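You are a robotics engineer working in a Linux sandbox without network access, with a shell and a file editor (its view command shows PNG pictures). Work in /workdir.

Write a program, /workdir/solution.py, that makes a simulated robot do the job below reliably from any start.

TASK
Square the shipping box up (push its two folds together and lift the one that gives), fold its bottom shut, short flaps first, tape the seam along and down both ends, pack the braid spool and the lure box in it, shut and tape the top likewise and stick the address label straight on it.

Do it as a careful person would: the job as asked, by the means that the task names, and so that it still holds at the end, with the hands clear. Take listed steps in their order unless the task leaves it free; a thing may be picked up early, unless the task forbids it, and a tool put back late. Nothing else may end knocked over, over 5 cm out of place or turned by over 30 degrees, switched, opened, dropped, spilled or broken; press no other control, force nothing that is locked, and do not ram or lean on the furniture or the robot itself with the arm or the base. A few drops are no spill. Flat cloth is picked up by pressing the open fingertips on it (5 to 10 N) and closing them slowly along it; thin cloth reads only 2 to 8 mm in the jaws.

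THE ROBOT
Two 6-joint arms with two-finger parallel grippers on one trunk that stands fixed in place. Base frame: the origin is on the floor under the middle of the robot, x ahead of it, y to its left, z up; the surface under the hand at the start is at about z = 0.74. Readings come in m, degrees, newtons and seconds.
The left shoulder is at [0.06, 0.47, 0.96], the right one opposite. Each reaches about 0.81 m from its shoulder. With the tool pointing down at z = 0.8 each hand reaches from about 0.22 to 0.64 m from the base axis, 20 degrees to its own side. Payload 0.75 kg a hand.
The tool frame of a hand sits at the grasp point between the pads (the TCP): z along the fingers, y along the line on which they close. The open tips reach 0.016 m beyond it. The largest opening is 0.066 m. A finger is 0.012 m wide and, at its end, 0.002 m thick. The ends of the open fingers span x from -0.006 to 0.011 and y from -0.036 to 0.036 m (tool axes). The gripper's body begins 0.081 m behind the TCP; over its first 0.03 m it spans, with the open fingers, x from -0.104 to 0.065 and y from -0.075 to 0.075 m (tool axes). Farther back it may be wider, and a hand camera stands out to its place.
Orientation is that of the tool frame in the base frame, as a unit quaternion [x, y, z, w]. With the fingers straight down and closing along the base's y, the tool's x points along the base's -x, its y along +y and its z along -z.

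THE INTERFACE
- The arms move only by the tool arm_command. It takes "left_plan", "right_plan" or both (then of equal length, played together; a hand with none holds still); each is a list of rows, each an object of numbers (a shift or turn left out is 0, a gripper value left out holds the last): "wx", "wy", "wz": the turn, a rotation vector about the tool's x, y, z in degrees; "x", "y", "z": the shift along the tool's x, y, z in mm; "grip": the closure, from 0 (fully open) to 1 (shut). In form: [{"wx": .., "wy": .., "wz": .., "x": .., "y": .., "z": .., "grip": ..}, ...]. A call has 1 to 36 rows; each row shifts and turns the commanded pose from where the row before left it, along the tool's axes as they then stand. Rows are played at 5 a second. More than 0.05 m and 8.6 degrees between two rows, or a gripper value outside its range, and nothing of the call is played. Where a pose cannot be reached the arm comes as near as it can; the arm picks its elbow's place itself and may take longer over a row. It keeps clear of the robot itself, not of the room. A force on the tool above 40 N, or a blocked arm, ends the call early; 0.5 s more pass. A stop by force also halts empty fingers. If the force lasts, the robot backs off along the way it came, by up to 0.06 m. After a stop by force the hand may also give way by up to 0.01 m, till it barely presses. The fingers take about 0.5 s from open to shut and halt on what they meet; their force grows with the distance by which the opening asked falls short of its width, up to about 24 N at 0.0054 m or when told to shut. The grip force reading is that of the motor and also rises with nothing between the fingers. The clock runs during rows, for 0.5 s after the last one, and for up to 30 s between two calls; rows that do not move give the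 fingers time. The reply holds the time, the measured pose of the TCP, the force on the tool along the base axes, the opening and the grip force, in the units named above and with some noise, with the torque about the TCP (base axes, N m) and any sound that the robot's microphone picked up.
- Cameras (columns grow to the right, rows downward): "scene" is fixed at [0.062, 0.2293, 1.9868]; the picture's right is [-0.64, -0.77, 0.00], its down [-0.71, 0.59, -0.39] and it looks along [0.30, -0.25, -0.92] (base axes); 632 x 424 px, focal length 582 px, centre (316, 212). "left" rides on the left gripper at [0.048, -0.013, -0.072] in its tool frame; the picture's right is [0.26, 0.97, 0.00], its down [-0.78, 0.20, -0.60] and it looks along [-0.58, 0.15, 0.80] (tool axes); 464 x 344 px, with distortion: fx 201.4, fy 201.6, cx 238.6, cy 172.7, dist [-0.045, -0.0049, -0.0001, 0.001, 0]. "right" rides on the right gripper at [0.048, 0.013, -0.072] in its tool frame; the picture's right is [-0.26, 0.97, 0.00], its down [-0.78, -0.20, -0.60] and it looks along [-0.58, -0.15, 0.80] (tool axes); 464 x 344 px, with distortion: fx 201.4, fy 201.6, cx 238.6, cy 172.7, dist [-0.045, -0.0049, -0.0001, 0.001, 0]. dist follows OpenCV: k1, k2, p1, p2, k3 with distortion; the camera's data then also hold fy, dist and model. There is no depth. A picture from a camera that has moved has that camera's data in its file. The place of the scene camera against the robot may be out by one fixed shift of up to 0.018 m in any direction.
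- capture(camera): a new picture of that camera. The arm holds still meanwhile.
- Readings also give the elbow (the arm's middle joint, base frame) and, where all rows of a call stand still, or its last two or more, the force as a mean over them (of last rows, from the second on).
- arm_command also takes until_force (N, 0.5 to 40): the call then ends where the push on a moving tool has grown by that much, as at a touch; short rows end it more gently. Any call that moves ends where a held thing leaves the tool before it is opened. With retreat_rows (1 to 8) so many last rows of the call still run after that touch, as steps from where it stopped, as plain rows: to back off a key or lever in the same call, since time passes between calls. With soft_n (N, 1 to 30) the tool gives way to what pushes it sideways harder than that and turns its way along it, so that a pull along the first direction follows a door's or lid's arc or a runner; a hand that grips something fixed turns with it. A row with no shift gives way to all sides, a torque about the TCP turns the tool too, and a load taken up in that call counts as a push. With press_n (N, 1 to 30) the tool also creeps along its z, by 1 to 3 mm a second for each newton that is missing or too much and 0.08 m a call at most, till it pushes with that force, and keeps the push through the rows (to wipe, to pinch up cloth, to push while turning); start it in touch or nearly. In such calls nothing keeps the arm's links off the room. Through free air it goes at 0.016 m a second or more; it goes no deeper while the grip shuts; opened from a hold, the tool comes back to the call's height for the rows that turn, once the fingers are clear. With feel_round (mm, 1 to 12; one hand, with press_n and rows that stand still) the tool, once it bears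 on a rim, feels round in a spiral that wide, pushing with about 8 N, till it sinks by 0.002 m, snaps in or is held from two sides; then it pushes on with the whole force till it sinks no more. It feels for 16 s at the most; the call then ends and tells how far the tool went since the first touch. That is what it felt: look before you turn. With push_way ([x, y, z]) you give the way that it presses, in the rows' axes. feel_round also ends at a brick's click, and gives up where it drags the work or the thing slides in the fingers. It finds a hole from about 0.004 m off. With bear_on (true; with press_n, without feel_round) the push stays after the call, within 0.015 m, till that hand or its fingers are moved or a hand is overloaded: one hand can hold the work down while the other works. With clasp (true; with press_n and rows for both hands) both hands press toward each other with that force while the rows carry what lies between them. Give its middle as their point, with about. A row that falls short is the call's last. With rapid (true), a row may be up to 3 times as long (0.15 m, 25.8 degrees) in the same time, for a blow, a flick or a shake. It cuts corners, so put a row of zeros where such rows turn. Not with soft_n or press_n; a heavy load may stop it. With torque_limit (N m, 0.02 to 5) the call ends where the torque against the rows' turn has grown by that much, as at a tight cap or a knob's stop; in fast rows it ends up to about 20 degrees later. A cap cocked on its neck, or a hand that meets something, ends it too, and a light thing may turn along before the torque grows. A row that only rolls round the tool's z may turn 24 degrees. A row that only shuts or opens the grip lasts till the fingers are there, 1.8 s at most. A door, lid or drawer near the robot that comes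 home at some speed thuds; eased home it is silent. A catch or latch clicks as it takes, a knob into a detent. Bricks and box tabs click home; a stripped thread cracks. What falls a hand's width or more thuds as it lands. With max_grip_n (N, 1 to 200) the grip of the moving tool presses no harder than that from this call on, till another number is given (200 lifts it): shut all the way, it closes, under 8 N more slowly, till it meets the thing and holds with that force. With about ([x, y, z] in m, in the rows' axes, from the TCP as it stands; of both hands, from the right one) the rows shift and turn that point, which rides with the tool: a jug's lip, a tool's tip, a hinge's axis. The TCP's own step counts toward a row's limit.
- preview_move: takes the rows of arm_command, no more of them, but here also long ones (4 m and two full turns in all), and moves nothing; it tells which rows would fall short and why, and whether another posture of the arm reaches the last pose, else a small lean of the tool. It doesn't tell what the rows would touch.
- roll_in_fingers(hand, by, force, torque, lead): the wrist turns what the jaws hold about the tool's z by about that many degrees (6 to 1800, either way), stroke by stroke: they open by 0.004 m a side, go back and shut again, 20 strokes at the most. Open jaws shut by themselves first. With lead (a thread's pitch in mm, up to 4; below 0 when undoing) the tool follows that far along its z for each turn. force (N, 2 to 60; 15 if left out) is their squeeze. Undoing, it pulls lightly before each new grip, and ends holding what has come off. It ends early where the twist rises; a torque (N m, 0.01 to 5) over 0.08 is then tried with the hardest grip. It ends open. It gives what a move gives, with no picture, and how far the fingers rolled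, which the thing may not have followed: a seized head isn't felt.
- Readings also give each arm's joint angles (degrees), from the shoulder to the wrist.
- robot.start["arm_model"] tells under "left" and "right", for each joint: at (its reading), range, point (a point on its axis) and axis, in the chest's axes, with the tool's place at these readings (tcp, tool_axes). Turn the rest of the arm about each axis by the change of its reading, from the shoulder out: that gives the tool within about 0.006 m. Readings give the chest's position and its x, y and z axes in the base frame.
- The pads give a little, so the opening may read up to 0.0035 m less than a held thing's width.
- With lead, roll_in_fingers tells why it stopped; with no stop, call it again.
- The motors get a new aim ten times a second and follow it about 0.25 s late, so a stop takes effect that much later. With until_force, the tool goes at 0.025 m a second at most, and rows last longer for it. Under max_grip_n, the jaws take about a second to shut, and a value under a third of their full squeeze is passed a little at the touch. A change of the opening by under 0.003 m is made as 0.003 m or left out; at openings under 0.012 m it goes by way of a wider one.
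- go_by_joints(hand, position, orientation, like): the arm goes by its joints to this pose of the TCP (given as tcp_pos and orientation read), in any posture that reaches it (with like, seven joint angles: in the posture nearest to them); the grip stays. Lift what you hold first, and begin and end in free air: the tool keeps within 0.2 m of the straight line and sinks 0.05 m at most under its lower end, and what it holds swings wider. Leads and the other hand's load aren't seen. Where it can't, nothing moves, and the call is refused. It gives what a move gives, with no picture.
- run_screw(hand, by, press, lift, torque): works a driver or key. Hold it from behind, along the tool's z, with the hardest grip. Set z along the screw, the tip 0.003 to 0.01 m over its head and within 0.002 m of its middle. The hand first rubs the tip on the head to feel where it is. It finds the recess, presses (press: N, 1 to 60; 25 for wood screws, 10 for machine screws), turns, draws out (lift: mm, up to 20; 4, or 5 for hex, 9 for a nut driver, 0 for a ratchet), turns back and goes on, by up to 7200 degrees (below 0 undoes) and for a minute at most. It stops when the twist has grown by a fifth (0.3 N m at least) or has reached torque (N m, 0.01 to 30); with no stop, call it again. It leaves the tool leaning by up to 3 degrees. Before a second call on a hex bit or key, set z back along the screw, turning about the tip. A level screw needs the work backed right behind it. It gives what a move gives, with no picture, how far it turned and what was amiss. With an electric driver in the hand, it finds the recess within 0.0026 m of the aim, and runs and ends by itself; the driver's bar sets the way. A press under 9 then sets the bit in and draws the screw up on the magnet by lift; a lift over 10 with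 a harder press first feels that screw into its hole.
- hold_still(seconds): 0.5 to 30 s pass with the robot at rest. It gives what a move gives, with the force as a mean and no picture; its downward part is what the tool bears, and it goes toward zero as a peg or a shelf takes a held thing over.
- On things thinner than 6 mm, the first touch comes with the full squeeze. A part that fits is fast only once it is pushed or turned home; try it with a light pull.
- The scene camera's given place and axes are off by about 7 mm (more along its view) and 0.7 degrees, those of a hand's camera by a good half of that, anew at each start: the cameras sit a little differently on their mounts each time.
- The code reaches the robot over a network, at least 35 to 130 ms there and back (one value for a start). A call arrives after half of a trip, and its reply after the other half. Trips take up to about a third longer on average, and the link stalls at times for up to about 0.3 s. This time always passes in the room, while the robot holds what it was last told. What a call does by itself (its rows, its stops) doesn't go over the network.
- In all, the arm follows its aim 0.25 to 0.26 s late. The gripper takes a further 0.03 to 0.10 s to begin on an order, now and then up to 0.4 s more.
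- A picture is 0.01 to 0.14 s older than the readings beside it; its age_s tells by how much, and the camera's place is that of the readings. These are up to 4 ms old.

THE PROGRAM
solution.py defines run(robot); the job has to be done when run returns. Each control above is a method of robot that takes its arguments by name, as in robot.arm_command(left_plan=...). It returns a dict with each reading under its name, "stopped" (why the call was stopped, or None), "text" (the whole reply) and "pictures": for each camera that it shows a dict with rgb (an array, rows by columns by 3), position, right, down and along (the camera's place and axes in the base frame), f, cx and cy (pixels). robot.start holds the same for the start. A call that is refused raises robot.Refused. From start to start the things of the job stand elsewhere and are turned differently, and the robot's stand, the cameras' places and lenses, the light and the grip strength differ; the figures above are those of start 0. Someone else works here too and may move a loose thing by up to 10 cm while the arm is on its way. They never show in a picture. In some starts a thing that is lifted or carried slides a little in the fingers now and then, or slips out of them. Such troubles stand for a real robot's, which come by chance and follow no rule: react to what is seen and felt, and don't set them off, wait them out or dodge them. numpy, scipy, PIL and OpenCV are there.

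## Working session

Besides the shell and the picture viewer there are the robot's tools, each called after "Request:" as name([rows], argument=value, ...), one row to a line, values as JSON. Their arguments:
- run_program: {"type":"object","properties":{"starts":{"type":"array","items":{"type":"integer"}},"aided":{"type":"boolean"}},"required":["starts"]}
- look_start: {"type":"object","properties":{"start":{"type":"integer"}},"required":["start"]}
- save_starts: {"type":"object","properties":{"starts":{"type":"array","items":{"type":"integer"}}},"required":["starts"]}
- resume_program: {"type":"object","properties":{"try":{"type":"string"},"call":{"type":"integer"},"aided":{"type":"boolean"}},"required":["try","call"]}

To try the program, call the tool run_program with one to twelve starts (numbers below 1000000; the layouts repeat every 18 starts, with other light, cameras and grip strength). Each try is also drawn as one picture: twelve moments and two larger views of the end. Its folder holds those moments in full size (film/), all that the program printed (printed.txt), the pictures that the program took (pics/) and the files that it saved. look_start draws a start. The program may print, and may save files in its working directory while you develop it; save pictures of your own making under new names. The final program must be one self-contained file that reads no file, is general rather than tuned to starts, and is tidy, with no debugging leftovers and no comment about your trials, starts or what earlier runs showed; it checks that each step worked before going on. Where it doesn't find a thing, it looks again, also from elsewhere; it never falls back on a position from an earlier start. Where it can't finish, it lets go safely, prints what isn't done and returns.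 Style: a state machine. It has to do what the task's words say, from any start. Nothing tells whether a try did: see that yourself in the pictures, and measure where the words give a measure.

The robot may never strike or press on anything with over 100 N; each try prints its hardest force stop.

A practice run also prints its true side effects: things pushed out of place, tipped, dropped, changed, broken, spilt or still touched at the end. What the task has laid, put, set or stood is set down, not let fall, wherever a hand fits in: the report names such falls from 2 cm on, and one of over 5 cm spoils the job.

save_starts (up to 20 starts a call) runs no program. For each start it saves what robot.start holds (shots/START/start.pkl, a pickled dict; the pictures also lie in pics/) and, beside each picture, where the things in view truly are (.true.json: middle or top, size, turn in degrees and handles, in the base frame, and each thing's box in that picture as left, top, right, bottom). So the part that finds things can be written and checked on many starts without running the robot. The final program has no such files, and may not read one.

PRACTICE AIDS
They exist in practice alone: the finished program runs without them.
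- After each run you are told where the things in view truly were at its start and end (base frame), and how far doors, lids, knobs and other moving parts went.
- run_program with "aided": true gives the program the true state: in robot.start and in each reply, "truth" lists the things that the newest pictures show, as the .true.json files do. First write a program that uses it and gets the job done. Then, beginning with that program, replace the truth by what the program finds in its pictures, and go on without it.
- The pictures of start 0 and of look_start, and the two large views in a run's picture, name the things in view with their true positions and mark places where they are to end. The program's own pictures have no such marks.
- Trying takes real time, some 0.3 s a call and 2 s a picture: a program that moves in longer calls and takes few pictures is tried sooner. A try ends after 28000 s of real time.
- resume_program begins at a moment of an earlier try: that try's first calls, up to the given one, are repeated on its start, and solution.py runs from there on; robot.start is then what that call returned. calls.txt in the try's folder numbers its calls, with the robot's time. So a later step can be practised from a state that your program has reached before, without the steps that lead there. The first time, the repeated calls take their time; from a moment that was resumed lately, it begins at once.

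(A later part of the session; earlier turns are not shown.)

```bash
cd /workdir && sed -n 1,520p src/d_job.py
```

```text
# ----------------------------------------------------------------------------------- the job

# The joint angles from which each hand's camera looks at the flat box for the calibration.
SURVEY = {'left': ((-61, -2, 123, -14, 19, 8), (-63, 18, 97, 18, 23, 107), (-82, 41, 57, 41, 61, 147),
                   (-37, 37, 58, -25, 66, 123), (-45, 39, 54, -35, 84, -4), (-31, 38, 67, -56, 75, -26),
                   (-44, 1, 127, -110, 19, -94), (-82, 39, 60, 30, 63, -91)),
          'right': ((67, -28, 148, -53, 51, -31), (57, -9, 125, -35, 44, -105), (77, 38, 63, -51, 105, -92),
                    (83, 35, 64, -30, 89, 142), (17, 34, 69, 35, 91, 86), (-14, -26, 150, 66, 48, 133),
                    (37, -43, 149, 18, 36, 53), (9, -26, 147, 55, 54, -2))}
FLAT_Z, BOTTOM_UP_Z, TOP_UP_Z = 0.747, 0.876, 0.793
PACK_PLACE = V(0.36, -0.09, TOP_UP_Z)
LABEL_ASIDE = 0.041
SEAM = ((0.07, 0), (0.04, 10), (0, 18), (-0.04, 24), (-0.08, 30), (-0.112, 42))  # the roller's stops, with the tilt
MOST_VISITS = 10
OWN_FLAP = {'left': FRONT, 'right': BACK}

STEPS = ('square the box up', 'fold the bottom shut', 'tape the bottom', 'pack the box',
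         'fold the top shut', 'tape the top', 'stick the label on')

# Where the job goes on once the hands are free again after trouble in a state, if not in that state itself.
AFTER_TROUBLE = {
    'place_blank': 'find_box', 'push_folds': 'check_open', 'lift_fold': 'check_open', 'check_open': 'find_box',
    'pinch_flap': 'check_open', 'lift_blank': 'find_box',
    'take_front_flap': 'find_box', 'open_box': 'find_box', 'check_square': 'find_box', 'turn_over': 'find_box',
    'place_box': 'find_box', 'place_item': 'place_box', 'fold_short_flaps': 'shut_end', 'fold_long_flaps': 'shut_end',
    'hold_flaps': 'check_tape', 'fetch_gun': 'return_gun', 'start_tape': 'return_gun', 'finish_tape': 'return_gun',
    'right_gun': 'fetch_gun', 'put_item_back': 'place_box', 'make_room': 'pick_label', 'check_flaps': 'shut_end',
    'slide_box': 'check_tape'}

# An item is gripped `offset` from its middle, and set down `along` the box with the hand at a `tilt` to the far wall.
Item = namedtuple('Item', 'thing width symmetry offset along tilt')
ITEMS = (Item(LURE, 0.045, 180, 0.03, 0.046, 8), Item(SPOOL, 0.056, 15, 0.003, -0.014, 0))
FALLEN = {LURE: [Item(LURE_ON_SIDE, 0.035, 180, 0.03, 0.046, 8)], SPOOL: []}


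def spread(place=0.0, height=0.0, yaw=0.0, tilt=0.0, corner=0.0, flaps=0.0):
    return np.r_[place, place, height, yaw, tilt, tilt, corner, np.broadcast_to(flaps, 4), np.zeros(4)]


def at_work(box):
    """The standing box at the place where its ends are shut."""
    return box.moved((0.39, -0.115, box.middle[2]), rot(Z, -35) @ STANDING)


class Job:
    """The state machine: each state does one step, checks it, and returns the next state."""

    def __init__(self, robot):
        self.body = Body(robot)
        self.eyes = Eyes(self.body)
        self.box, self.end = Box((0.42, -0.17, FLAT_Z), FLAT, 2), 0
        self.overbend, self.roller_force = 144, 7
        self.pictures = self.hanging = self.item = self.picked = None
        self.gun_home = self.upturned = self.held = self.seat = self.aside = self.level = None
        self.gun_astray, self.packed, self.slant = False, 0, 0.0
        self.bearing, self.way_back = (), []
        self.state, self.failed, self.done, self.visits = 'survey', None, 0, {}

    def run(self):
        while self.state:
            key = self.state, self.end + self.packed
            self.visits[key] = self.visits.get(key, 0) + 1
            self.state = self.step(self.state) if self.visits[key] <= MOST_VISITS else self.give_up()
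        undone = STEPS[self.done:] + ('put the tape gun back',) * self.gun_astray
        print('Not done: ' + ', '.join(undone) if undone else 'The box is packed, taped and labelled.')

    def step(self, state):
        try:
            return getattr(self, state)()
        except (Trouble, self.body.robot.Refused) as trouble:
            print(f'Trouble in {state}: {trouble}')
            if state != 'recover':
                self.failed = state
            return 'recover'

    def tries(self, state=None):
        return self.visits.get((state or self.state, self.end + self.packed), 0)

    # ---- getting out of trouble

    def recover(self):
        """Sets down and lets go what the hands bear, and takes them up into free air."""
        body = self.body
        with contextlib.suppress(Blocked):
            self.set_down()
        body.relax(*HANDS)
        for hand in HANDS:
            astride = self.failed == 'pinch_flap' and hand == 'right'
            if astride or (self.pinches_card(hand) and self.failed != 'lay_label'):
                self.release_flaps(hand)
            elif hand in self.bearing:
                body.move(rows=8, grip={hand: 0}, max_grip_n=200, **{hand: backed(body.want(hand), 0.005)})
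        self.bearing = ()
        low = [hand for hand in HANDS if steps_between(body.want(hand), PARK[hand], 0.05, 20) > 1]
        for back in (0.03, 0) if low else ():
            lift = np.clip(1.14 - min(body.want(hand)[0][2] for hand in low), 0, 0.12)
            clear = {hand: shifted(backed(body.want(hand), back), lift * Z) for hand in low}
            with contextlib.suppress(Blocked):
                body.move(0.015, **{hand: within_reach(hand, pose) for hand, pose in clear.items()})
                break
        for hand in HANDS:
            try:
                body.reset(hand)
            except body.robot.Refused:
                body.reset(hand, PARK[hand])
        return AFTER_TROUBLE.get(self.failed, self.failed)

    def set_down(self):
        body = self.body
        way_back, self.way_back = self.way_back, []
        if way_back and self.pinches_card('right'):
            self.park('left')
            body.play(right=way_back)
        while self.bearing and all(body.lag(hand)[2] < 0.007 and hand_points(body.want(hand))[:, 2].min() > 0.755
                                   for hand in self.bearing):
            body.shift(0.005, **dict.fromkeys(self.bearing, -0.01 * Z))

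    def give_up(self):
        self.failed = None
        self.step('recover')
        if self.holds_gun():
            self.step('return_gun')
        self.step('leave')

    def leave(self):
        self.park(*HANDS)

    def find_box(self):
        """Seeks the box in each posture that it can have now, and goes on from the one that it has."""
        if self.done < 3:
            flat = Box((0.42, -0.16, FLAT_Z), FLAT, 2)
            guesses = {'place_blank': flat, 'check_open': flat.opened(40),
                       'check_square': Box((0.40, -0.11, BOTTOM_UP_Z), rot(Z, -15) @ STANDING)}
        else:
            guesses = {'place_box': Box(PACK_PLACE, STANDING, flaps=[0] * 4 + [90] * 4)}
        self.overlook(V(*self.box.middle[:2], BOTTOM_UP_Z) + rot(Z, 120 * self.tries()) @ (0.02 * X))
        pictures, found = self.eyes.take('scene', *HANDS), {}
        for state, guess in guesses.items():
            start, _ = guess.shape().search(pictures, guess.values(), 0.2, 55)
            spreads = spread(0.02, yaw=5, corner=8 * (guess.corner > 2))
            x, share, _ = guess.shape().fit(pictures, start, spreads, (20, 12, 6, 3, 3))
            found[state] = share, guess.changed(x)
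        state = max(found, key=lambda state: found[state][0])
        if found[state][0] < 0.45:
            return 'find_box'
        self.box = found[state][1]
        self.park(*HANDS)
        return state

    # ---- looking

    def see_box(self, cameras, *guesses, search=True, scan=(), **spreads):
        """Fits the box to new pictures; where it isn't as any guess has it, seeks it round the best one.
        The flaps named in `scan` are tried at all angles that they can have by now."""
        pictures, spreads = self.eyes.take(*cameras), spread(**spreads)
        fits = {guess: guess.shape().fit(pictures, guess.values(), spreads, (20, 12, 6, 3, 3))
                for guess in guesses or [self.box]}
        guess, (x, share, _) = max(fits.items(), key=lambda pair: pair[1][1])
        shape = guess.shape()
        if share < 0.7 and search:
            start, _ = shape.search(pictures, guess.values(), 0.13, 40)
            elsewhere = shape.fit(pictures, start, spreads)
            if elsewhere[1] > max(share + 0.08, 0.4):
                x, share, _ = elsewhere
        for flap in scan:
            most = 90 if flap in (FAR, NEAR) or self.tries('fold_long_flaps') else 0
            options = [x] + [np.where(np.arange(15) == 7 + flap, angle, x) for angle in range(-50, most + 1, 10)]
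            x = max(options, key=lambda option: shape.evidence(pictures, option) + 3 * (option is x))
        if scan:
            x, share, _ = shape.fit(pictures, x, spreads, (8, 4, 3))
        if share < 0.4 and len(cameras) == 3:
            raise Trouble('the box is not seen')
        self.box, self.pictures = guess if share < 0.35 else guess.changed(x), pictures
        return self.box

    def take_past_box(self, *cameras):
        """Pictures of things that the box may hide in part."""
        pictures = self.eyes.take(*cameras)
        for picture in pictures:
            picture.screens = joined(picture.screens, self.box.panels())
        return pictures

    def confirmed(self, thing, pictures, pose):
        """The thing's pose in pictures from close by, or None if it is no longer where it was seen."""
        near, share = thing.refit(pictures, pose)
        return near if share * min(self.tries(), 2) > 0.45 and steps_between(pose, near, 0.016, 10) == 1 else None

    def gripped_as_seen(self, hand, thing, pose):
        """Whether the thing between the fingers still lay at its pose when they shut."""
        pictures = self.eyes.take(hand)
        fits = {by: thing.fit(pictures, shifted(pose, by * pose[1][:, 0]), (0.02, 0.01, 0.003, 5, 3, 3),
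                              (40, 24, 12, 6, 3, 3)) for by in (0, -0.05, 0.05)}
        (p, _), _ = fits[max(fits, key=lambda by: fits[by][1] - 3.4 * abs(by))]
        return abs((p - pose[0]) @ pictures[0].tool[1][:, 0]) < 0.012 + 0.002 * self.tries()

    def box_has_moved(self, *cameras):
        before, within = self.box, 0.012 + 0.008 * max(self.tries() - 3, 0)
        return not self.see_box(['scene', *cameras], place=0.01, yaw=3).near(before, within, 420 * within)

    def overlook(self, middle):
        target = middle + 0.04 * Z
        left = look('left', target, facing(unit(V(-0.3, 1, 0)), 28), 0.36)
        right = look('right', target, facing(unit(V(-0.1, -1, 0)), 10), 0.38)
        self.body.swing(target[2] + 0.13, dict.fromkeys(HANDS, 0), left=within_reach('left', left), right=right)

    def inspect(self, scan=range(4)):
        """Looks at the standing box from three sides."""
        self.overlook(self.box.middle)
        flaps = [6 * (flap in scan) for flap in range(4)]
        return self.see_box(['scene', *HANDS], scan=scan, place=0.015, yaw=5, corner=4, flaps=flaps)

    def look_left(self):
        """Pictures of the table's left part, from another place at each try."""
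        target = (V(0.42, 0.16, 0.76), V(0.36, 0.26, 0.76), V(0.40, 0.06, 0.76))[(self.tries() - 1) % 3]
        self.body.swing(0.97, {'left': 0}, left=look('left', target, facing(unit(V(-0.5, 1, 0)), 8), 0.36, 18))
        return self.take_past_box('left', 'scene')

    def look_right(self):
        viewpoint = (V(0.5, -0.47, 1.03), V(0.47, -0.57, 1.03), V(0.47, -0.38, 1.03))[(self.tries() - 1) % 3]
        self.body.swing(0.95, {'right': 0}, right=(viewpoint, lean(-X, 8, rot(Z, -165) @ DOWN)))
        return self.take_past_box('right', 'scene')

    def park(self, *hands):
        self.body.swing(**{hand: PARK[hand] for hand in hands})

    # ---- squaring up

    def survey(self):
        body, eyes = self.body, self.eyes
        for hand in HANDS:
            body.reset(hand, PARK[hand])
        body.grip(left=0, right=0)
        pictures = eyes.take('scene')
        for hand in HANDS:
            for joints in SURVEY[hand]:
                body.swing(0.92, **{hand: fk(hand, joints)[:2]})
                pictures += eyes.take(hand)
            self.park(hand)
        pictures += eyes.take('scene')
        shape, values = self.box.shape(), self.box.values()
        found = [shape.search([picture], values, 0.18, 35) for picture in (pictures[0], pictures[-1])]
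        if min(contrast for _, contrast in found) < 0.4:
            found = [shape.search(pictures, values, 0.18, 35)] * 2
        first, last = (self.box.changed(x) for x, _ in found)
        if not first.near(last, 0.02, 8):
            return 'survey'
        self.box, share = eyes.calibrate(pictures, last)
        for hand in HANDS:
            body.reset(hand, PARK[hand])
        return 'place_blank' if share > 0.75 else 'survey'

    def place_blank(self):
        """Slides the flat box to where the hands have room at both its folds."""
        body = self.body
        solids = obstacles(self.look_left(), LURE, SPOOL, LABEL) + obstacles(self.look_right(), GUN)
        box = self.see_box(['scene', *HANDS], place=0.02, yaw=4)
        goal = push_place(box, joined(TRUNK, *solids), 0.008 + 0.004 * self.tries())
        if box.near(goal, 0.007, 3):
            return 'push_folds'
        aside = np.clip(-0.185 - min(box.middle[1], goal.middle[1]), 0, 0.06)

        def holds(z):
            return {hand: blank_hold(hand, box, aside, z) for hand in HANDS}
        body.swing(0.85, dict.fromkeys(HANDS, 1), **holds(0.12))
        if self.box_has_moved(*HANDS):
            return 'place_blank'
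        body.move(**holds(0.02))
        for hand in HANDS:
            body.press(hand, -5 * Z)
        body.move(0.004, **holds(0.005))
        way = box.way_to(goal, 0.006, 1.5) + [goal] * 3
        body.track(**{hand: [blank_hold(hand, on_way, aside, 0.005) for on_way in way] for hand in HANDS})
        body.relax(*HANDS)
        body.shift(0.015, **dict.fromkeys(HANDS, 0.1 * Z))
        box = self.see_box(['scene', *HANDS], goal, place=0.02, yaw=4)
        return 'push_folds' if box.near(goal, 0.012, 6) else 'place_blank'

    def push_folds(self):
        """Sets the fingertips down beside both folds, and pushes those together."""
        body = self.body

        def hands(up):
            return {hand: fold_push(hand, self.box, 0.006, up) for hand in HANDS}
        body.swing(self.box.middle[2] + 0.1, dict.fromkeys(HANDS, 0), **hands(0.11))
        if self.box_has_moved(*HANDS):
            return 'check_open'
        body.move(**hands(0.07))
        body.settle(*HANDS)
        for up in (0.05, 0.03, 0.012):
            body.move(0.008, **hands(up))
            if max(np.linalg.norm(body.lag(hand)) for hand in HANDS) > 0.008:
                body.move(**hands(0.11))
                return 'check_open'
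        body.move(0.003, **hands(-0.001))
        return 'lift_fold'

    def squeeze(self, force, across):
        self.body.press('left', -force * across)
        self.body.press('right', force * across)

    def lift_fold(self):
        """Lifts the right fold as it gives, while the left one slides toward it, till the box is square.
        Then it lets the box spring back as far as it will."""
        body, box = self.body, self.box
        up = 0 if box.corner > 2 else (0.0042, 0.005, 0.0034)[(self.tries() - 1) % 3] + body.lag('right')[2]
        reached, more = box.corner, 0.0

        def push(corner, force, out=0.0):
            """Gives how far the fingertips are apart, and how far the folds should be."""
            self.box = pushed_open(slid(box, reached), corner)
            apart = self.box.on_front(0, 0.12) - self.box.on_back(0, -0.12)
            self.squeeze(force, unit(apart))
            body.move(rows=8 if corner < 15 else 5, left=fold_push('left', self.box, out),
                      right=fold_push('right', self.box, out, up + 0.003 * sind(corner)))
            tips = [p + R @ TIP_EDGE for p, R in map(body.pose, HANDS)]
            return np.linalg.norm([tips[0] - tips[1], apart], axis=1)
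        push(reached, 0, 0.005)
        body.settle('right', within=0.0008)
        push(reached, 4)
        shut = push(reached, 9)
        follows = shut[0] > shut[1] - 0.02
        with contextlib.suppress(Blocked):
            while follows and reached < 94:
                reached = min(reached + (4 if reached < 5 else 6), 94)
                gave, due = shut - push(reached, np.interp(reached, (30, 90), (10, 3)) + more)
                more = np.clip(more + 70 * (due - gave), -2, 2)
                follows = 0.5 * due - 0.0025 < gave < due + 0.03
        body.wait(5)
        rest = max(box.corner, reached - 45)
        for part in np.linspace(0, 1, 7)[1:]:
            push(reached + part * (rest - reached), 1.5 * (1 - part))
        push(max(box.corner, rest - 6), 0, 0.008)
        body.move(0.015, **{hand: shifted(backed(body.want(hand), 0.03), 0.06 * Z) for hand in HANDS})
        return 'check_open'

    def check_open(self):
        self.overlook(self.box.middle + 0.05 * Z)
        box = self.see_box(['scene', *HANDS], *map(self.box.opened, (2, 20, 35, 50)), place=0.015, yaw=4, corner=5)
        if box.corner < 7:
            self.box = box.opened(2)
            return 'place_blank'
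        room = clearance(hand_points(astride_flap(box)), TRUNK)
        return 'pinch_flap' if box.corner > 26 and room > 0.009 else 'push_folds'

    def pinch_flap(self):
        """Pinches the back flap, which now stands clear of the table."""
        body, astride = self.body, astride_flap(self.box)
        body.swing(0.93, right=backed(astride, 0.042))
        body.move(0.01, right=astride)
        body.move(rows=3, right=back_pinch(self.box, 35))
        body.grip(right=1)
        if self.pinches_card('right'):
            return 'lift_blank'
        self.release_flaps('right')
        return 'check_open'

    def pinches_card(self, hand):
        return 0.001 < self.body.opening(hand) < 0.0055

    def check_pinch(self, *hands):
        if not all(map(self.pinches_card, hands)):
            raise Trouble('a flap has slipped out of the fingers')

    def lift_blank(self):
        """Tips the box up on its far end and lets it hang from the right hand."""
        body, box = self.body, self.box
        body.swing(0.95, {'left': 0.1}, left=look('left', V(0.39, -0.04, 0.94), facing(Y, 20), 0.33))
        far, path = box.on_front(0.136, 0), []
        for angle in range(5, 61, 5):
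            tilted = box.moved(box.middle, box.axes @ rot(Y, angle))
            tilted.middle += far + angle * V(-0.0014, 0.0008, 0.0006) - tilted.on_front(0.136, 0)
            path.append(back_pinch(tilted, max(35 - angle, 0)))
        self.box = self.hanging = box.moved((0.40, -0.10, 0.925), STANDING, box.corner + 11)
        path += [back_pinch(on_way, 0) for on_way in tilted.way_to(self.hanging, 0.015, 4)]
        body.play(right=path)
        self.way_back = path[::-1]
        body.settle('right')
        return 'take_front_flap'

    def take_front_flap(self):
        """Pinches the front flap, leaning as far as keeps the two hands apart."""
        body = self.body
        body.wait(1)
        self.check_pinch('right')
        box = self.see_box(['scene', 'left'], self.hanging, search=False, place=0.01, height=0.01, yaw=4, tilt=6,
                           corner=5)
        viewpoint, pinch = body.want('left'), front_pinch(box, clear_splay(box))
        astride = front_pinch(box, 5)[0], pinch[1]
        body.swing(1.06, left=backed(astride, 0.055))
        body.move(0.01, left=astride)
        body.move(rows=4, grip={'left': 1}, left=pinch)
        body.grip(left=1)
        if self.pinches_card('left'):
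            return 'open_box'
        self.release_flaps('left')
        body.swing(1.06, {'left': 0.1}, left=viewpoint)
        return 'take_front_flap'

    def open_box(self):
        """Bends the corners past square, so that they stay square, and sets the box down."""
        box = self.box
        self.bearing, self.way_back = HANDS, []
        upright = box.moved((0.39, -0.12, 0.915), rot(Z, -20) @ STANDING, 90)
        bent = upright.moved(upright.middle, corner=self.overbend)
        self.pinch_along(box.way_to(upright, angle=2) + upright.way_to(bent, angle=2))
        self.body.wait(8)
        high, low = (upright.moved((0.39, -0.12, z), rot(Z, -6) @ STANDING) for z in (0.915, 0.89))
        down = at_work(upright.moved(BOTTOM_UP_Z * Z))
        self.pinch_along(bent.way_to(upright, angle=4) + upright.way_to(high) + high.way_to(low, 0.008)
                         + low.way_to(at_work(low)) + at_work(low).way_to(down, 0.004))
        self.release_flaps(*HANDS)
        self.box, self.bearing = down, ()
        return 'check_square'

    def pinch_along(self, boxes):
        self.check_pinch(*HANDS)
        self.body.play(left=[front_pinch(box, clear_splay(box)) for box in boxes],
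                       right=[back_pinch(box, 12) for box in boxes])

    def take_flaps(self, *hands):
        """Pinches the long flaps of the standing box, and tells whether the hands have them."""
        body = self.body
        pinches = {hand: flap_pinch(hand, self.box, -self.box.flaps[OWN_FLAP[hand]]) for hand in hands}
        body.swing(self.box.middle[2] + 0.16, dict.fromkeys(hands, 0.2),
                   **{hand: backed(pinches[hand], 0.055) for hand in hands})
        body.move(0.012, **pinches)
        body.grip(**dict.fromkeys(hands, 1))
        if all(map(self.pinches_card, hands)):
            return True
        self.release_flaps(*hands)
        return False

    def release_flaps(self, *hands):
        self.body.grip(**dict.fromkeys(hands, 0.4))
        self.body.move(0.02, **{hand: backed(self.body.want(hand), 0.055) for hand in hands})

    def move_box(self, goal, *hands):
        """Takes the open box by its long flaps to another place on the table."""
        box = self.box
        if self.take_flaps(*hands):
            up = [one.moved(one.middle + 0.004 * Z) for one in (box, goal)]
            way = box.way_to(up[0]) + up[0].way_to(up[1], 0.008) + up[1].way_to(goal)
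            self.body.play(**{hand: [flap_pinch(hand, on_way, -box.flaps[OWN_FLAP[hand]]) for on_way in way]
                              for hand in hands})
            self.release_flaps(*hands)
            self.box = goal

    def check_square(self):
        box = self.inspect([FRONT, BACK])
        if abs(box.corner - 90) < 8:
            self.box = self.eyes.recalibrate(self.pictures, box, spread(0.015, yaw=5, corner=4, flaps=(6, 2, 6, 2)))
            self.done = 1
            return 'fold_short_flaps'
        self.overbend = 144 + 4 * self.tries() if box.corner < 90 else 44 - 4 * self.tries()
        return 'open_box' if self.take_flaps(*HANDS) else 'check_square'

    # ---- shutting an end

    def shut_end(self):
        box = self.inspect()
        short_folded = min(box.flaps[[FAR, NEAR]]) > 70 and box.near(at_work(box), 0.02, 7)
        return 'fold_long_flaps' if short_folded or box.flaps[FRONT] > 25 else 'fold_short_flaps'

    def fold_short_flaps(self):
        """Folds both short flaps in, past level, and holds them there till they have taken the bend."""
        body, box = self.body, self.box
        if not box.near(at_work(box), 0.02, 7):
            self.move_box(at_work(box), *HANDS)
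            return 'shut_end'
        paths = {'left': short_sweep(box.rim(), -1), 'right': short_sweep(box.rim(), 1)}
        body.swing(box.middle[2] + 0.16, dict.fromkeys(HANDS, 1),
                   **{hand: shifted(path[0], 0.06 * Z) for hand, path in paths.items()})
        if self.box_has_moved():
            return 'shut_end'
        body.move(0.015, **{hand: path[0] for hand, path in paths.items()})
        body.play(**paths)
        body.wait(15)
        body.play(**{hand: path[::-2][:12] + [shifted(path[10], 0.06 * Z)] for hand, path in paths.items()})
        self.box.flaps[[FAR, NEAR]] = 85
        box = self.inspect()
        return 'fold_long_flaps' if min(box.flaps[[FAR, NEAR]]) > 55 else 'fold_short_flaps'

    def fold_long_flaps(self):
        """Folds the front flap as the right hand holds the box, then the back one; the left hand keeps both down."""
        body, box = self.body, self.box
        rim, splay = box.rim(), -box.flaps[BACK]
        front = rim[1][:, 1]
        if splay < 12:
            body.swing(rim[0][2] + 0.11, {'right': 0.2}, right=back_brace(rim, 0.12, splay))
            body.move(0.008, right=back_brace(rim, 0.065, splay))
            body.move(0.012, grip={'right': 0.5}, right=back_brace(rim, -0.007))
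        elif self.take_flaps('right'):
            body.move(0.004, right=flap_pinch('right', box, min(splay, 20)))
        else:
            self.inspect()
            return 'fold_long_flaps'
        start = shifted(long_push(rim, 1, min(box.flaps[FRONT], 0) - 10), 0.015 * front)
        body.swing(rim[0][2] + 0.11, {'left': 1}, left=shifted(start, 0.05 * Z))
        body.move(0.015, left=start)
        body.move(0.01, left=long_push(rim, 1, 0))
        body.track(2, left=[long_push(rim, 1, fold) for fold in np.r_[np.linspace(5, 92, 18), 92, 92]])
        body.relax('left')
        body.move(rows=8, left=long_push(rim, 1, 90, -0.016))
        if splay < 12:
            body.move(0.015, right=back_brace(rim, 0.11))
        else:
            bend_upright = *range(16, -18, -4), *[-17] * 10, -12, -8, -4, 0
            body.play(right=[flap_pinch('right', box, angle) for angle in bend_upright])
            self.release_flaps('right')
        start = shifted(long_push(rim, -1, -10), -0.02 * front)
        body.move(right=shifted(start, 0.07 * Z), grip={'right': 1})
        body.move(0.02, right=start)
        body.track(right=[long_push(rim, -1, fold) for fold in np.linspace(-4, 93, 18)])
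        body.relax('right')
        body.move(rows=5, right=long_push(rim, -1, 90, -0.004))
        body.shift(0.012, left=0.025 * front + 0.07 * Z)
        self.straddle_flaps(0.02)
        body.shift(right=0.05 * (Z - front))
```

```bash
cd /workdir && sed -n 520,1060p src/d_job.py
```

```text
        body.shift(right=0.05 * (Z - front))
        body.swing(rim[0][2] + 0.06, {'right': 0}, right=PARK['right'])
        box.flaps[:4] = 90
        return 'check_flaps'

    def slide_box(self):
        """Clasps the folded box and slides it back to where the gun reaches both its ends."""
        body, box, goal = self.body, self.box, at_work(self.box)

        def hands(one, out=0.093, z=-0.035):
            return {hand: within_reach(hand, nudge(hand, one.rim(), out, z, -0.045)) for hand in HANDS}
        body.swing(box.middle[2] + 0.13, dict.fromkeys(HANDS, 0), **hands(box, 0.12, 0.05))
        body.move(0.015, **hands(box, 0.115))
        body.move(0.006, **hands(box))
        self.squeeze(4, box.toward(goal, 0.5).rim()[1][:, 1])
        path = [hands(on_way) for on_way in [box] * 4 + box.way_to(goal, 0.006, 1.5)]
        body.play(**{hand: [poses[hand] for poses in path] for hand in HANDS})
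        body.relax(*HANDS)
        body.move(0.004, **hands(goal, 0.115))
        body.move(**hands(goal, 0.12, 0.05))
        self.box = goal
        return 'check_tape'

    def hold_flaps(self):
        if not self.box.near(at_work(self.box), 0.022, 6) and self.tries('slide_box') < 4:
            return 'slide_box'
        self.park('right')
        self.straddle_flaps(0)
        self.box.flaps[:4] = 90
        return 'check_flaps'

    def check_flaps(self):
        """Both long flaps are down if the left fingertips lie at the rim's height on either side of the seam."""
        before = self.box
        m, S = self.see_box(['scene'], place=0.01, yaw=4).rim()
        if not self.box.near(before, 0.055, 18):
            raise Trouble('the box has slid away')
        p, R = self.body.pose('left')
        _, across, up = S.T @ (p + R @ TIP - m)
        if abs(across) < 0.024 and abs(up) < 0.016 and self.box.near(at_work(self.box), 0.035, 9):
            self.done = 2 + 3 * self.end
            return 'fetch_gun'
        self.body.relax('left')
        self.body.shift(0.015, left=0.08 * Z)
        return 'hold_flaps'

    def straddle_flaps(self, across):
        """The open left hand comes down on both long flaps."""
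        body, rim = self.body, self.box.rim()
        body.swing(rim[0][2] + 0.06, {'left': 0}, left=straddle(rim, across, 0.07))
        body.track(left=[straddle(rim, 0.9 * across * k, 0.05 * k) for k in np.linspace(1, 0, 11)])
        body.move(rows=3, left=straddle(rim, 0, -0.01))

    # ---- taping

    def fetch_gun(self):
        """Takes the gun by its handle and raises that in a light grip, till the gun rests against the palm."""
        body = self.body
        body.relax('right')
        middle, shift, yaw = REGION[GUN]
        pictures = self.look_right()
        gun, share = GUN.find(pictures, middle, shift, yaw if self.tries() < 3 else 180)
        if share < 0.35:
            self.upturned = upturned_gun(*pictures)
            if self.upturned and self.gun_home and self.tries('right_gun') < 2:
                return 'right_gun'
            return 'check_tape' if self.gun_astray and self.tries() > 5 else 'fetch_gun'
        body.swing(0.84, right=backed(gun_grip(grippable(gun), 0), 0.09))
        near = self.confirmed(GUN, self.eyes.take('right'), gun)
        if not near:
            return 'fetch_gun'
        gun = grippable(near)
        self.gun_home = self.gun_home or gun
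        self.held = self.seat = V(0.009, 0, -0.003), gun_tool(np.eye(3), 42).T
        body.move(right=backed(gun_grip(gun, 0), 0.05))
        body.settle('right')
        body.move(0.015, right=gun_grip(gun, 0))
        body.grip(10, right=1)
        if not (self.holds_gun() and self.gripped_as_seen('right', GUN, gun)):
            body.grip(200, right=0)
            body.shift(right=0.1 * Z)
            return 'fetch_gun'
        body.press('right', 2 * Z)
        body.play(right=[gun_grip(gun, raised) for raised in range(3, 55, 3)])
        body.grip(200, right=1)
        body.press('right', 4 * Z)
        body.move(right=gun_aloft(gun))
        if not self.holds_gun():
            return 'fetch_gun'
        return 'return_gun' if self.gun_astray else 'start_tape'

    def right_gun(self):
        """Stands a gun that has fallen on its wrong side up on its nose, turns it round and lays it down again."""
        body, (p, G) = self.body, self.upturned
        start, goal = (p + 0.04 * G[:, 0], G), grippable((V(0.39, *self.gun_home[0][1:]), self.gun_home[1]))
        up = [gun_by_end(start, raised, 180) for raised in range(0, 91, 3)]
        down = [gun_by_end(goal, raised) for raised in range(90, -1, -3)]
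        body.swing(0.9, {'right': 0.3}, right=backed(up[0], 0.1))
        body.move(0.015, right=up[0])
        body.grip(10, right=1)
        self.bearing = ('right',)
        body.press('right', 2 * Z)
        body.play(right=up + [backed(up[-1], 0.025)])
        body.swing(0.9, right=backed(down[0], 0.025))
        body.play(right=chain(body.want('right'), down, 0.008))
        body.relax('right')
        body.grip(200, right=0.3)
        self.bearing = ()
        body.shift(right=0.1 * Z)
        return 'fetch_gun'

    def holds_gun(self):
        return 0.017 < self.body.opening('right') < 0.029

    def gun_pose(self, along, up, tilt, flex=0.0):
        """The hand's pose that puts the roller at a place over the seam's line, if the gun gives by `flex` degrees."""
        m, S = self.box.rim()
        R = gun_axes(S, tilt - flex) @ self.held[1].T
        return m + S @ V(along, self.aside, up) - gun_axes(S, tilt) @ ROLLER - R @ self.held[0], R

    def roll(self, along, up, tilt, push=(0, 0), flex=0.0, step=0.008):
        """Steers the roller to a place on the seam's line, pushing with so many newtons along that and upward."""
        m, S = self.box.rim()
        p, R = self.gun_pose(along, up, tilt, flex)
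        grip, G = R @ self.held[0], R @ self.held[1]
        self.body.exert('right', (S @ V(push[0], 0, push[1]), grip + G @ ROLLER), (4 * Z, grip + G @ V(0.07, 0.01, 0)))
        self.body.move(step, 3, right=(p, R))
        p, R = self.body.pose('right')
        off = (p + R @ (self.held[0] + self.held[1] @ ROLLER) - m) @ S[:, 1]
        self.aside = np.clip(self.aside - 0.6 * (off - 0.001), -0.015, 0.02)

    def see_roller(self, *cameras):
        """Where the roller is from the middle of the seam. Also renews how the gun sits in the hand;
        by the hand's own camera alone only where it has clearly slid."""
        pictures = self.eyes.take('right') + self.take_past_box(*cameras)
        p, R = pictures[0].tool
        spreads = (0.004, 0.001, 0.003, 5, 1, 6) if cameras else (0.002, 0.001, 0.0005, 5, 0.3, 2)
        (origin, G), _ = GUN.fit(pictures, (p + R @ self.held[0], R @ self.held[1]), spreads, (30, 16, 8, 4, 3))
        if not self.holds_gun():
            raise Trouble('the gun is not in the hand')
        held = R.T @ (origin - p), frame_y(R.T @ G[:, 2] * V(1, 0, 1), -Y)
        if cameras:
            self.seat = held
        slipped = np.linalg.norm(held[0] - self.seat[0]) > 0.006 or held[1][2, 0] < self.seat[1][2, 0] - 0.055
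        self.held = held if slipped else self.seat
        m, S = self.box.rim()
        return S.T @ (origin + G @ ROLLER - m)

    def start_tape(self):
        """Sticks the tape on the far end, and rolls it up that and over the edge."""
        self.aside = 0.0
        self.body.swing(0.9, right=self.gun_pose(0.16, 0.035, 0))
        self.see_roller('left')
        self.roll(0.165, -0.015, -10, step=0.015)
        self.see_roller('left')
        self.roll(0.155, -0.05, -15, step=0.015)
        self.brace(3)
        rips, more = self.body.rips, 0
        for up, tilt, laid in ((-0.048, -14, 0), (-0.042, -12, 1), (-0.022, -7, 2), (0, 0, 2)):
            for more in range(more, 5):
                self.roll(0.136, up, tilt, (-3.3 - 0.6 * more, 0), 6.5 + more)
                if self.body.rips >= rips + laid:
                    break
        wall, _, height = self.see_roller('left')
        self.box.middle += np.clip(wall - 0.129, -0.02, 0) * self.box.rim()[1][:, 0]
        while height < 0.008 and up < 0.05:
            up += np.clip(0.012 - height, 0.005, 0.015)
            self.roll(0.133, up, 2, (-1.5, 0), 3)
            height = self.see_roller('left')[2]
        self.brace(0)
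        for along in (0.101, 0.088, 0.075):
            self.level, up = 0.014, up + 0.004
            self.roll(along, up, 0)
            self.bear_down(along - 0.004, 0)
            self.roll_on(0.07, 0)
            if self.see_roller('left')[0] < 0.098:
                return 'finish_tape'
        raise Trouble('the roller does not get over the edge')

    def brace(self, force):
        """The left hand pushes along the seam, against the gun."""
        self.body.press('left', force * self.box.rim()[1][:, 0] - 2.3 * abs(force) * Z)
        self.body.move(rows=4, left=self.body.want('left'))

    def bear_down(self, along, tilt):
        self.roll(along, self.level, tilt, (0, -self.roller_force * cosd(tilt)))

    def roll_on(self, along, tilt):
        self.level += np.clip(self.body.lag('right')[2], -0.004, 0.004)
        self.bear_down(along, tilt)

    def roll_seam(self):
        """Rolls along the seam. Where no tape is heard to come off the roll, goes back and presses harder."""
        stop = 1
        while stop < len(SEAM):
            rips = self.body.rips
            self.roll_on(*SEAM[stop])
            silent = self.body.rips == rips
            if silent or stop in (2, 4):
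                self.see_roller()
            if silent and self.roller_force < 12:
                stop = max(stop - 2, 0)
                along, tilt = SEAM[stop]
                self.roll(along, self.level + 0.002, tilt)
                self.roller_force += 2
                self.bear_down(along - 0.004, tilt)
            stop += 1

    def finish_tape(self):
        """The left hand moves aside; the gun goes on along the seam and down the near end, and cuts the tape."""
        body = self.body
        rim = self.box.rim()
        body.relax('left')
        body.shift(0.012, left=rim[1] @ V(-0.01, 0, 0.05))
        body.move(left=side_hold(rim, 0.03))
        body.move(0.01, left=side_hold(rim, -0.008))
        self.see_box(['scene'], place=0.008, yaw=3)
        self.roll_seam()
        self.aside += 0.004
        self.roll(-0.124, self.level - 0.004, 52, (0, -3))
        self.roll(-0.135, -0.002, 60, (0, -2))
        rips, push = body.rips, 1.8
        self.roll(-0.136, -0.016, 66, (1.2, -1))
        self.brace(-2)
        for up, laid in ((-0.016, 1), (-0.026, 2), (-0.037, 2), (-0.047, 3), (-0.053, 3)):
            for push in np.arange(push, 4.01, 0.44):
                self.roll_near_end(up, push)
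                if body.rips >= rips + laid:
                    break
        for along, up, tilt in ((-0.17, -0.045, 58), (-0.19, -0.005, 35), (-0.22, 0.065, 15)):
            self.roll(along, up, tilt)
        return 'return_gun'

    def roll_near_end(self, up, push):
        """Pushes the roller on the near end. Where that swings the gun aside in the fingers, lines it up anew."""
        held = self.held
        self.roll(-0.139 + 0.003 * push, up, 68, (push, 0))
        self.see_roller()
        if self.held[1][2, 0] < held[1][2, 0] - 0.04:
            self.roll(-0.139, up, 68)
            self.roll(-0.139 + 0.003 * push, up, 68, (push, 0))
        else:
            self.held = held

    def return_gun(self):
        """Sets the gun's nose down where it lay, and lowers the handle in a light grip."""
        body, home = self.body, self.gun_home
        body.relax('left')
        body.shift(0.015, left=0.05 * Z)
        body.swing(self.box.middle[2] + 0.1, left=PARK['left'])
        if not self.holds_gun():
            return 'check_gun' if home else 'check_tape'
        body.press('right', 4 * Z)
        self.aside = -0.2
        if body.want('right')[0][0] < 0.3:
            body.move(right=self.gun_pose(-0.1, 0.06, 0))
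        if body.want('right')[0][1] > -0.35:
            body.move(right=self.gun_pose(0.1, max(0.04, 0.95 - self.box.rim()[0][2]), 0))
        body.swing(0.9, right=gun_aloft(home))
        self.see_roller()
        tip = np.maximum(self.held[1].T @ (TIP - self.held[0]), (-1, -1, -0.02))
        raised = math.degrees(math.asin(self.held[1][2, 0]))
        body.move(right=backed(gun_grip(home, raised, tip), 0.02))
        body.press('right', 2 * Z)
        body.move(0.006, right=gun_grip(home, raised, tip))
        body.grip(10, right=1)
        body.play(right=[gun_grip(home, angle, tip) for angle in np.linspace(raised, 0, 17)])
        body.relax('right')
        body.grip(200, right=0)
        body.shift(right=0.1 * Z)
        return 'check_gun'

    def check_gun(self):
        self.body.relax('right')
        self.body.swing(self.box.middle[2] + 0.12, {'right': 0}, right=backed(gun_grip(self.gun_home, 0), 0.1))
        gun, share = GUN.refit(self.eyes.take('right'), self.gun_home)
        self.gun_astray = bool(share < 0.5 or steps_between(self.gun_home, gun, 0.025, 14) > 1)
        return 'fetch_gun' if self.gun_astray and self.tries() < 4 else 'check_tape'

    def check_tape(self):
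        rim = self.box.rim()
        self.body.swing(rim[0][2] + 0.1, dict.fromkeys(HANDS, 0), **{hand: end_look(hand, rim) for hand in HANDS})
        box = self.see_box(['scene', *HANDS], scan=[FRONT, BACK], place=0.015, yaw=5, flaps=(4, 0, 4, 0))
        places = [(along, 0) for along in np.linspace(-0.1, 0.1, 6)]
        places += itertools.product((-0.122, 0.122), (0.014, 0.03, 0.047)[:3 if self.tries('finish_tape') < 3 else 2])
        if all([tape_shown(self.pictures, box.rim(), *place) for place in places]):
            box.flaps[:4], self.done = 90, 3 + 3 * self.end
            return 'pick_label' if self.end else 'turn_over'
        return 'hold_flaps'

    # ---- packing

    def turn_over(self):
        """Clasps the box between the two hands, lifts it, turns it over and sets it down on its bottom."""
        body, box = self.body, self.box
        start, high, end = box.middle - 0.019 * Z, V(0.38, -0.04, 0.99), PACK_PLACE + 0.019 * Z
        low = V(max(start[0], 0.38), *start[1:])
        keys = np.array([(*start, box.yaw(), 0, 36, min(32 + 300 * (low - start)[0], 42)), (*low, -15, 0, 34, 4),
                         (*low + 0.02 * Z, -15, 0, 30, 0), (*low + 0.09 * Z, -12, 0, 10, 0),
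                         (*high, 0, 0, 0, 0), (*high, 0, -90, 0, 0), (*high, 0, -180, 0, 0),
                         (*end + V(0, -0.025, 0.085), 0, -180, 0, 0), (*end + V(0, -0.025, 0.025), 0, -180, -30, 0),
                         (*end + 0.012 * Z, 0, -180, -36, -3), (*end - 0.004 * Z, 0, -180, -38, -8)])

        def hands(key, gap=0.0, up=0.0):
            return {hand: shifted(clasp(hand, key, gap), up * Z) for hand in HANDS}
        body.swing(1.0, dict.fromkeys(HANDS, 0), **hands(keys[0], 0.03, 0.09))
        if self.box_has_moved():
            return 'turn_over'
        body.move(**hands(keys[0], 0.025))
        body.move(0.006, **hands(keys[0]))
        for first, last in zip([keys[0], *keys], keys):
            self.squeeze(6, rot(Z, last[3]) @ Y)
            path = [hands(key) for key in np.linspace(first, last, 11)[1:]]
            body.play(**{hand: [poses[hand] for poses in path] for hand in HANDS})
            self.bearing = HANDS
            if (body.lag('right') - body.lag('left')) @ rot(Z, last[3]) @ Y > 0.035:
                self.bearing = ()
                raise Trouble('the box is not between the hands')
        self.bearing = ()
        body.relax(*HANDS)
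        body.move(rows=8, **hands(keys[-1]))
        body.move(0.008, **hands(keys[-1], 0.015, 0.005))
        body.move(**hands(keys[-1], 0.04, 0.15))
        self.box, self.end = Box(PACK_PLACE, STANDING, 180 - box.corner, [0] * 4 + [90] * 4), 1
        return 'place_box'

    def place_box(self):
        box = self.inspect()
        bottom_up = Box((*box.middle[:2], BOTTOM_UP_Z), box.axes, box.corner, [90] * 4 + [0] * 4)
        tape_on_top = all(tape_shown(self.pictures, bottom_up.rim(), along, 0) for along in (-0.06, -0.02, 0.02, 0.06))
        self.end = 0 if tape_on_top and not self.packed else 1
        if not self.end:
            self.box = bottom_up
            return 'turn_over'
        goal = box.moved(PACK_PLACE, STANDING)
        if box.near(goal, 0.014, 8):
            self.park('right')
            return 'pick_item'
        self.move_box(goal, *HANDS)
        return 'place_box'

    def find_item(self, pictures, *near):
        """Seeks the next item in its region, or `near` a place within a distance.
        Once the hand has held one, it is also sought as it may lie after a fall."""
        upright = ITEMS[self.packed]
        *region, yaw = REGION[upright.thing]
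        found = [(item, *item.thing.find(pictures, *(near or region), yaw))
                 for item in [upright] + FALLEN[upright.thing] * bool(self.item)]
        return max(found, key=lambda one: one[2])

    def pick_item(self):
        body = self.body
        body.relax('left')
        pictures = self.look_left()
        item, place, share = self.find_item(pictures)
        if share < (0.48 if self.tries() < 4 else 0.33):
            return 'look_inside' if self.tries() > 2 else 'pick_item'
        others = [later.thing for later in ITEMS[self.packed + 1:]]
        solids = joined(self.box.panels(), TRUNK, *obstacles(pictures, LABEL, *others))
        manner = roomiest(item, place, solids, 5 + 5 * self.tries())
        grip = item_grip(place, item.offset, *manner)
        out = way_out(*BULK[ITEMS[self.packed].thing], place, grip, solids)
        body.swing(0.95, left=shifted(grip, 0.2 * Z))
        body.move(left=shifted(grip, 0.075 * Z))
        body.settle('left')
        near = self.confirmed(item.thing, self.take_past_box('left'), place)
        if not near:
            body.shift(left=0.125 * Z)
            return 'pick_item'
        self.item, self.picked = item, item_grip(near, item.offset, *manner)
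        body.move(left=shifted(self.picked, 0.045 * Z))
        body.settle('left')
        body.move(0.01, left=self.picked)
        if body.lag('left')[2] < 0.014:
            body.grip(12, left=1)
        if not (self.holds(item) and self.gripped_as_seen('left', item.thing, near)):
            body.grip(left=0)
        elif out.any():
            self.picked = shifted(self.picked, out)
            body.move(0.008, 3, left=shifted(self.picked, 0.01 * Z))
        body.press('left', Z)
        body.shift(0.02, left=0.22 * Z)
        return 'place_item' if self.holds(item) else 'place_box'

    def holds(self, item):
        return item.width - 0.014 < self.body.opening('left') < 0.06

    def place_item(self):
        body, item = self.body, self.item

        def over(z, leaning=25, across=-0.03):
            S = self.box.rim()[1]
            R = lean(-S[:, 0], item.tilt, facing(S[:, 1], leaning))
            return within_reach('left', at(self.box.middle + S @ V(item.along, across, z - TOP_UP_Z), R))
        self.bearing = ('left',)
        body.swing(0.96, left=over(0.975, 32, 0.06))
        if not self.see_box(['scene', 'left'], place=0.01, yaw=3).near(Box(PACK_PLACE, STANDING), 0.03, 15):
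            return 'put_item_back'
        body.move(left=over(0.97, 35))
        body.move(0.015, left=over(0.9, 28))
        for z in *np.linspace(0.87, 0.764, 5), 0.764:
            body.track(left=line(body.want('left'), over(z), 2))
            if body.lag('left')[2] > 0.022:
                break
        body.relax('left')
        held, down = self.holds(item), body.lag('left')[2] < 0.014
        if down:
            body.grip(200, left=1 - min(item.width + 0.011, 0.066) / 0.066)
        body.move(0.015, left=over(0.88))
        body.move(left=over(0.97, 30, 0))
        self.bearing = ()
        if not held:
            return 'look_inside'
        return self.next_item() if down else 'put_item_back'

    def put_item_back(self):
        body = self.body
        body.swing(0.96, left=shifted(self.picked, 0.22 * Z))
        body.move(0.015, left=self.picked)
        body.relax('left')
        body.grip(200, left=0)
        self.bearing = ()
        body.shift(left=0.22 * Z)
        return 'place_box'

    def next_item(self):
        self.packed += 1
        if self.packed < len(ITEMS):
            return 'pick_item'
        self.done = 4
        return 'shut_end'

    def look_inside(self):
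        """Looks whether an item that has left the hand lies in the box."""
        floor = V(*self.box.middle[:2], TABLE + 0.007)
        self.body.swing(0.97, dict.fromkeys(HANDS, 0), left=PARK['left'],
                        right=look('right', floor, facing(-Y, 0), 0.32, 30))
        pictures = self.take_past_box('right', 'scene')
        self.park('right')
        _, (p, _), share = self.find_item(pictures, floor, 0.09)
        inside = (np.abs((p - floor) @ self.box.rim()[1]) < V(0.11, 0.075, 1)).all()
        return self.next_item() if share > 0.5 and inside else 'pick_item'

    # ---- labelling

    def pick_label(self):
        """Pinches the end of the label that stands out of the feeder, and draws the label off."""
        body = self.body
        self.park('right')
        label, share = LABEL.find(self.look_left(), *REGION[LABEL])
        if share < 0.5:
            return 'pick_label'

        def pinch(x, z):
            return label_pinch(label[0] + label[1] @ V(x - 0.057, 0, z), label[1][:, 0], 16, self.slant)
        self.slant = max(-10, heading(label[0] - SHOULDER['left']) + 18 - heading(label[1][:, 0]))
        room = min(clearance(hand_points(pinch(x, 0)), self.box.panels()) for x in (-0.035, -0.01, 0.014))
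        if room < 0.02 and self.tries() < 3:
            return 'make_room'
        body.swing(0.9, {'left': 0.4}, left=pinch(-0.05, 0.07))
        label = self.confirmed(LABEL, self.eyes.take('left', 'scene'), label)
        if not label:
            return 'pick_label'
        body.move(left=pinch(-0.03, 0.008))
        body.settle('left')
        body.move(0.008, left=pinch(0.014, -0.001))
        body.grip(200, left=1)
        for x, z in ((-0.006, 0.007), (-0.026, 0.017), (-0.036, 0.06), (-0.036, 0.14)):
            body.move(0.01, left=pinch(x, z))
        return 'lay_label'

    def make_room(self):
        """Pushes the shut box away from the feeder."""
        body, rim = self.body, self.box.rim()
        body.swing(0.88, left=nudge('left', rim, 0.11, 0.04))
        for step, out, z in ((0.015, 0.105, -0.025), (0.005, 0.045, -0.025), (0.015, 0.08, 0.05)):
            body.move(step, left=nudge('left', rim, out, z))
        self.park('left')
        self.see_box(['scene'], self.box.moved(self.box.middle - 0.04 * rim[1][:, 1]), place=0.02, yaw=8)
        return 'pick_label'

    def lay_label(self):
        """Lines the label up with the seam and lays it beside that; the right hand pins it as the left lets go."""
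        body = self.body
        m, S = rim = self.box.rim()
        aside, turned = LABEL_ASIDE, 0.0

        def over(along, up):
            return label_pinch(m + S @ V(along, aside, up), rot(Z, turned) @ S[:, 0], 20, self.slant)
        body.swing(m[2] + 0.1, {'right': 0}, left=over(-0.04, 0.11), right=label_look(rim))
        m, S = rim = self.see_box(['scene', 'right'], place=0.01, yaw=3).rim()
        for _ in range(2):
            body.move(0.01, left=over(-0.025, 0.072))
            body.settle('left')
            hanging = rot(Z, turned) @ S @ rot(Y, 35)
            guess = m + S @ V(-0.025, aside, 0.072) + 0.043 * hanging[:, 0], hanging
            (p, R), share = LABEL.fit(self.eyes.take('right', 'scene'), guess, (0.006, 0.006, 0.003, 6, 4, 6),
                                      (16, 8, 4, 3))
            if share < 0.3:
                return 'pick_label'
            askew = heading(S.T @ R[:, 0])
            turned -= askew
            aside -= (p - m) @ S[:, 1] - 0.035 * sind(askew) - LABEL_ASIDE
        for along, up in ((-0.025, 0.07), (-0.028, 0.05), (-0.035, 0.03), (-0.04, 0.015), (-0.042, 0.008)):
            body.move(0.006, left=over(along, up))
        body.swing(m[2] + 0.06, {'right': 1}, right=dab(m + S @ V(0.03, LABEL_ASIDE, 0.05), S))
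        body.move(0.008, right=dab(m + S @ V(0.03, LABEL_ASIDE, -0.005), S))
        body.grip(left=0.8)
        body.move(0.005, left=over(-0.08, 0.012))
        body.move(left=over(-0.11, 0.07))
        return 'press_label'

    def see_label(self):
        """Where the label lies on the box, and whether it is straight and wholly on the top."""
        body, rim = self.body, self.box.rim()
        body.shift(0.015, right=0.04 * Z)
        body.swing(rim[0][2] + 0.06, dict.fromkeys(HANDS, 0), left=PARK['left'], right=label_look(rim))
        m, S = self.see_box(['scene', 'right'], place=0.01, yaw=3).rim()
        (p, R), share = LABEL.refit(self.pictures, (m + S @ V(0, LABEL_ASIDE, 0.002), S))
        return p, share > 0.5 and abs(heading(S.T @ R[:, 0])) < 5 and abs((p - m) @ S[:, 1]) < 0.05

    def press_label(self):
        body = self.body
        middle, _ = self.see_label()
        S = self.box.rim()[1]
        body.swing(middle[2] + 0.06, {'right': 1}, right=dab(middle + 0.03 * Z, S))
        for along, across in itertools.product((0, 0.042, -0.042), (0, 0.024, -0.024)):
            above, below = (dab(middle + S @ V(along, across, up), S) for up in (0.012, -0.009))
            body.play(right=[above] * 2 + line(above, below, 3) + [below] * 3 + line(below, above, 2) + [above])
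        if self.see_label()[1]:
            self.done = len(STEPS)
        return 'leave'


def run(robot):
    Job(robot).run()
```

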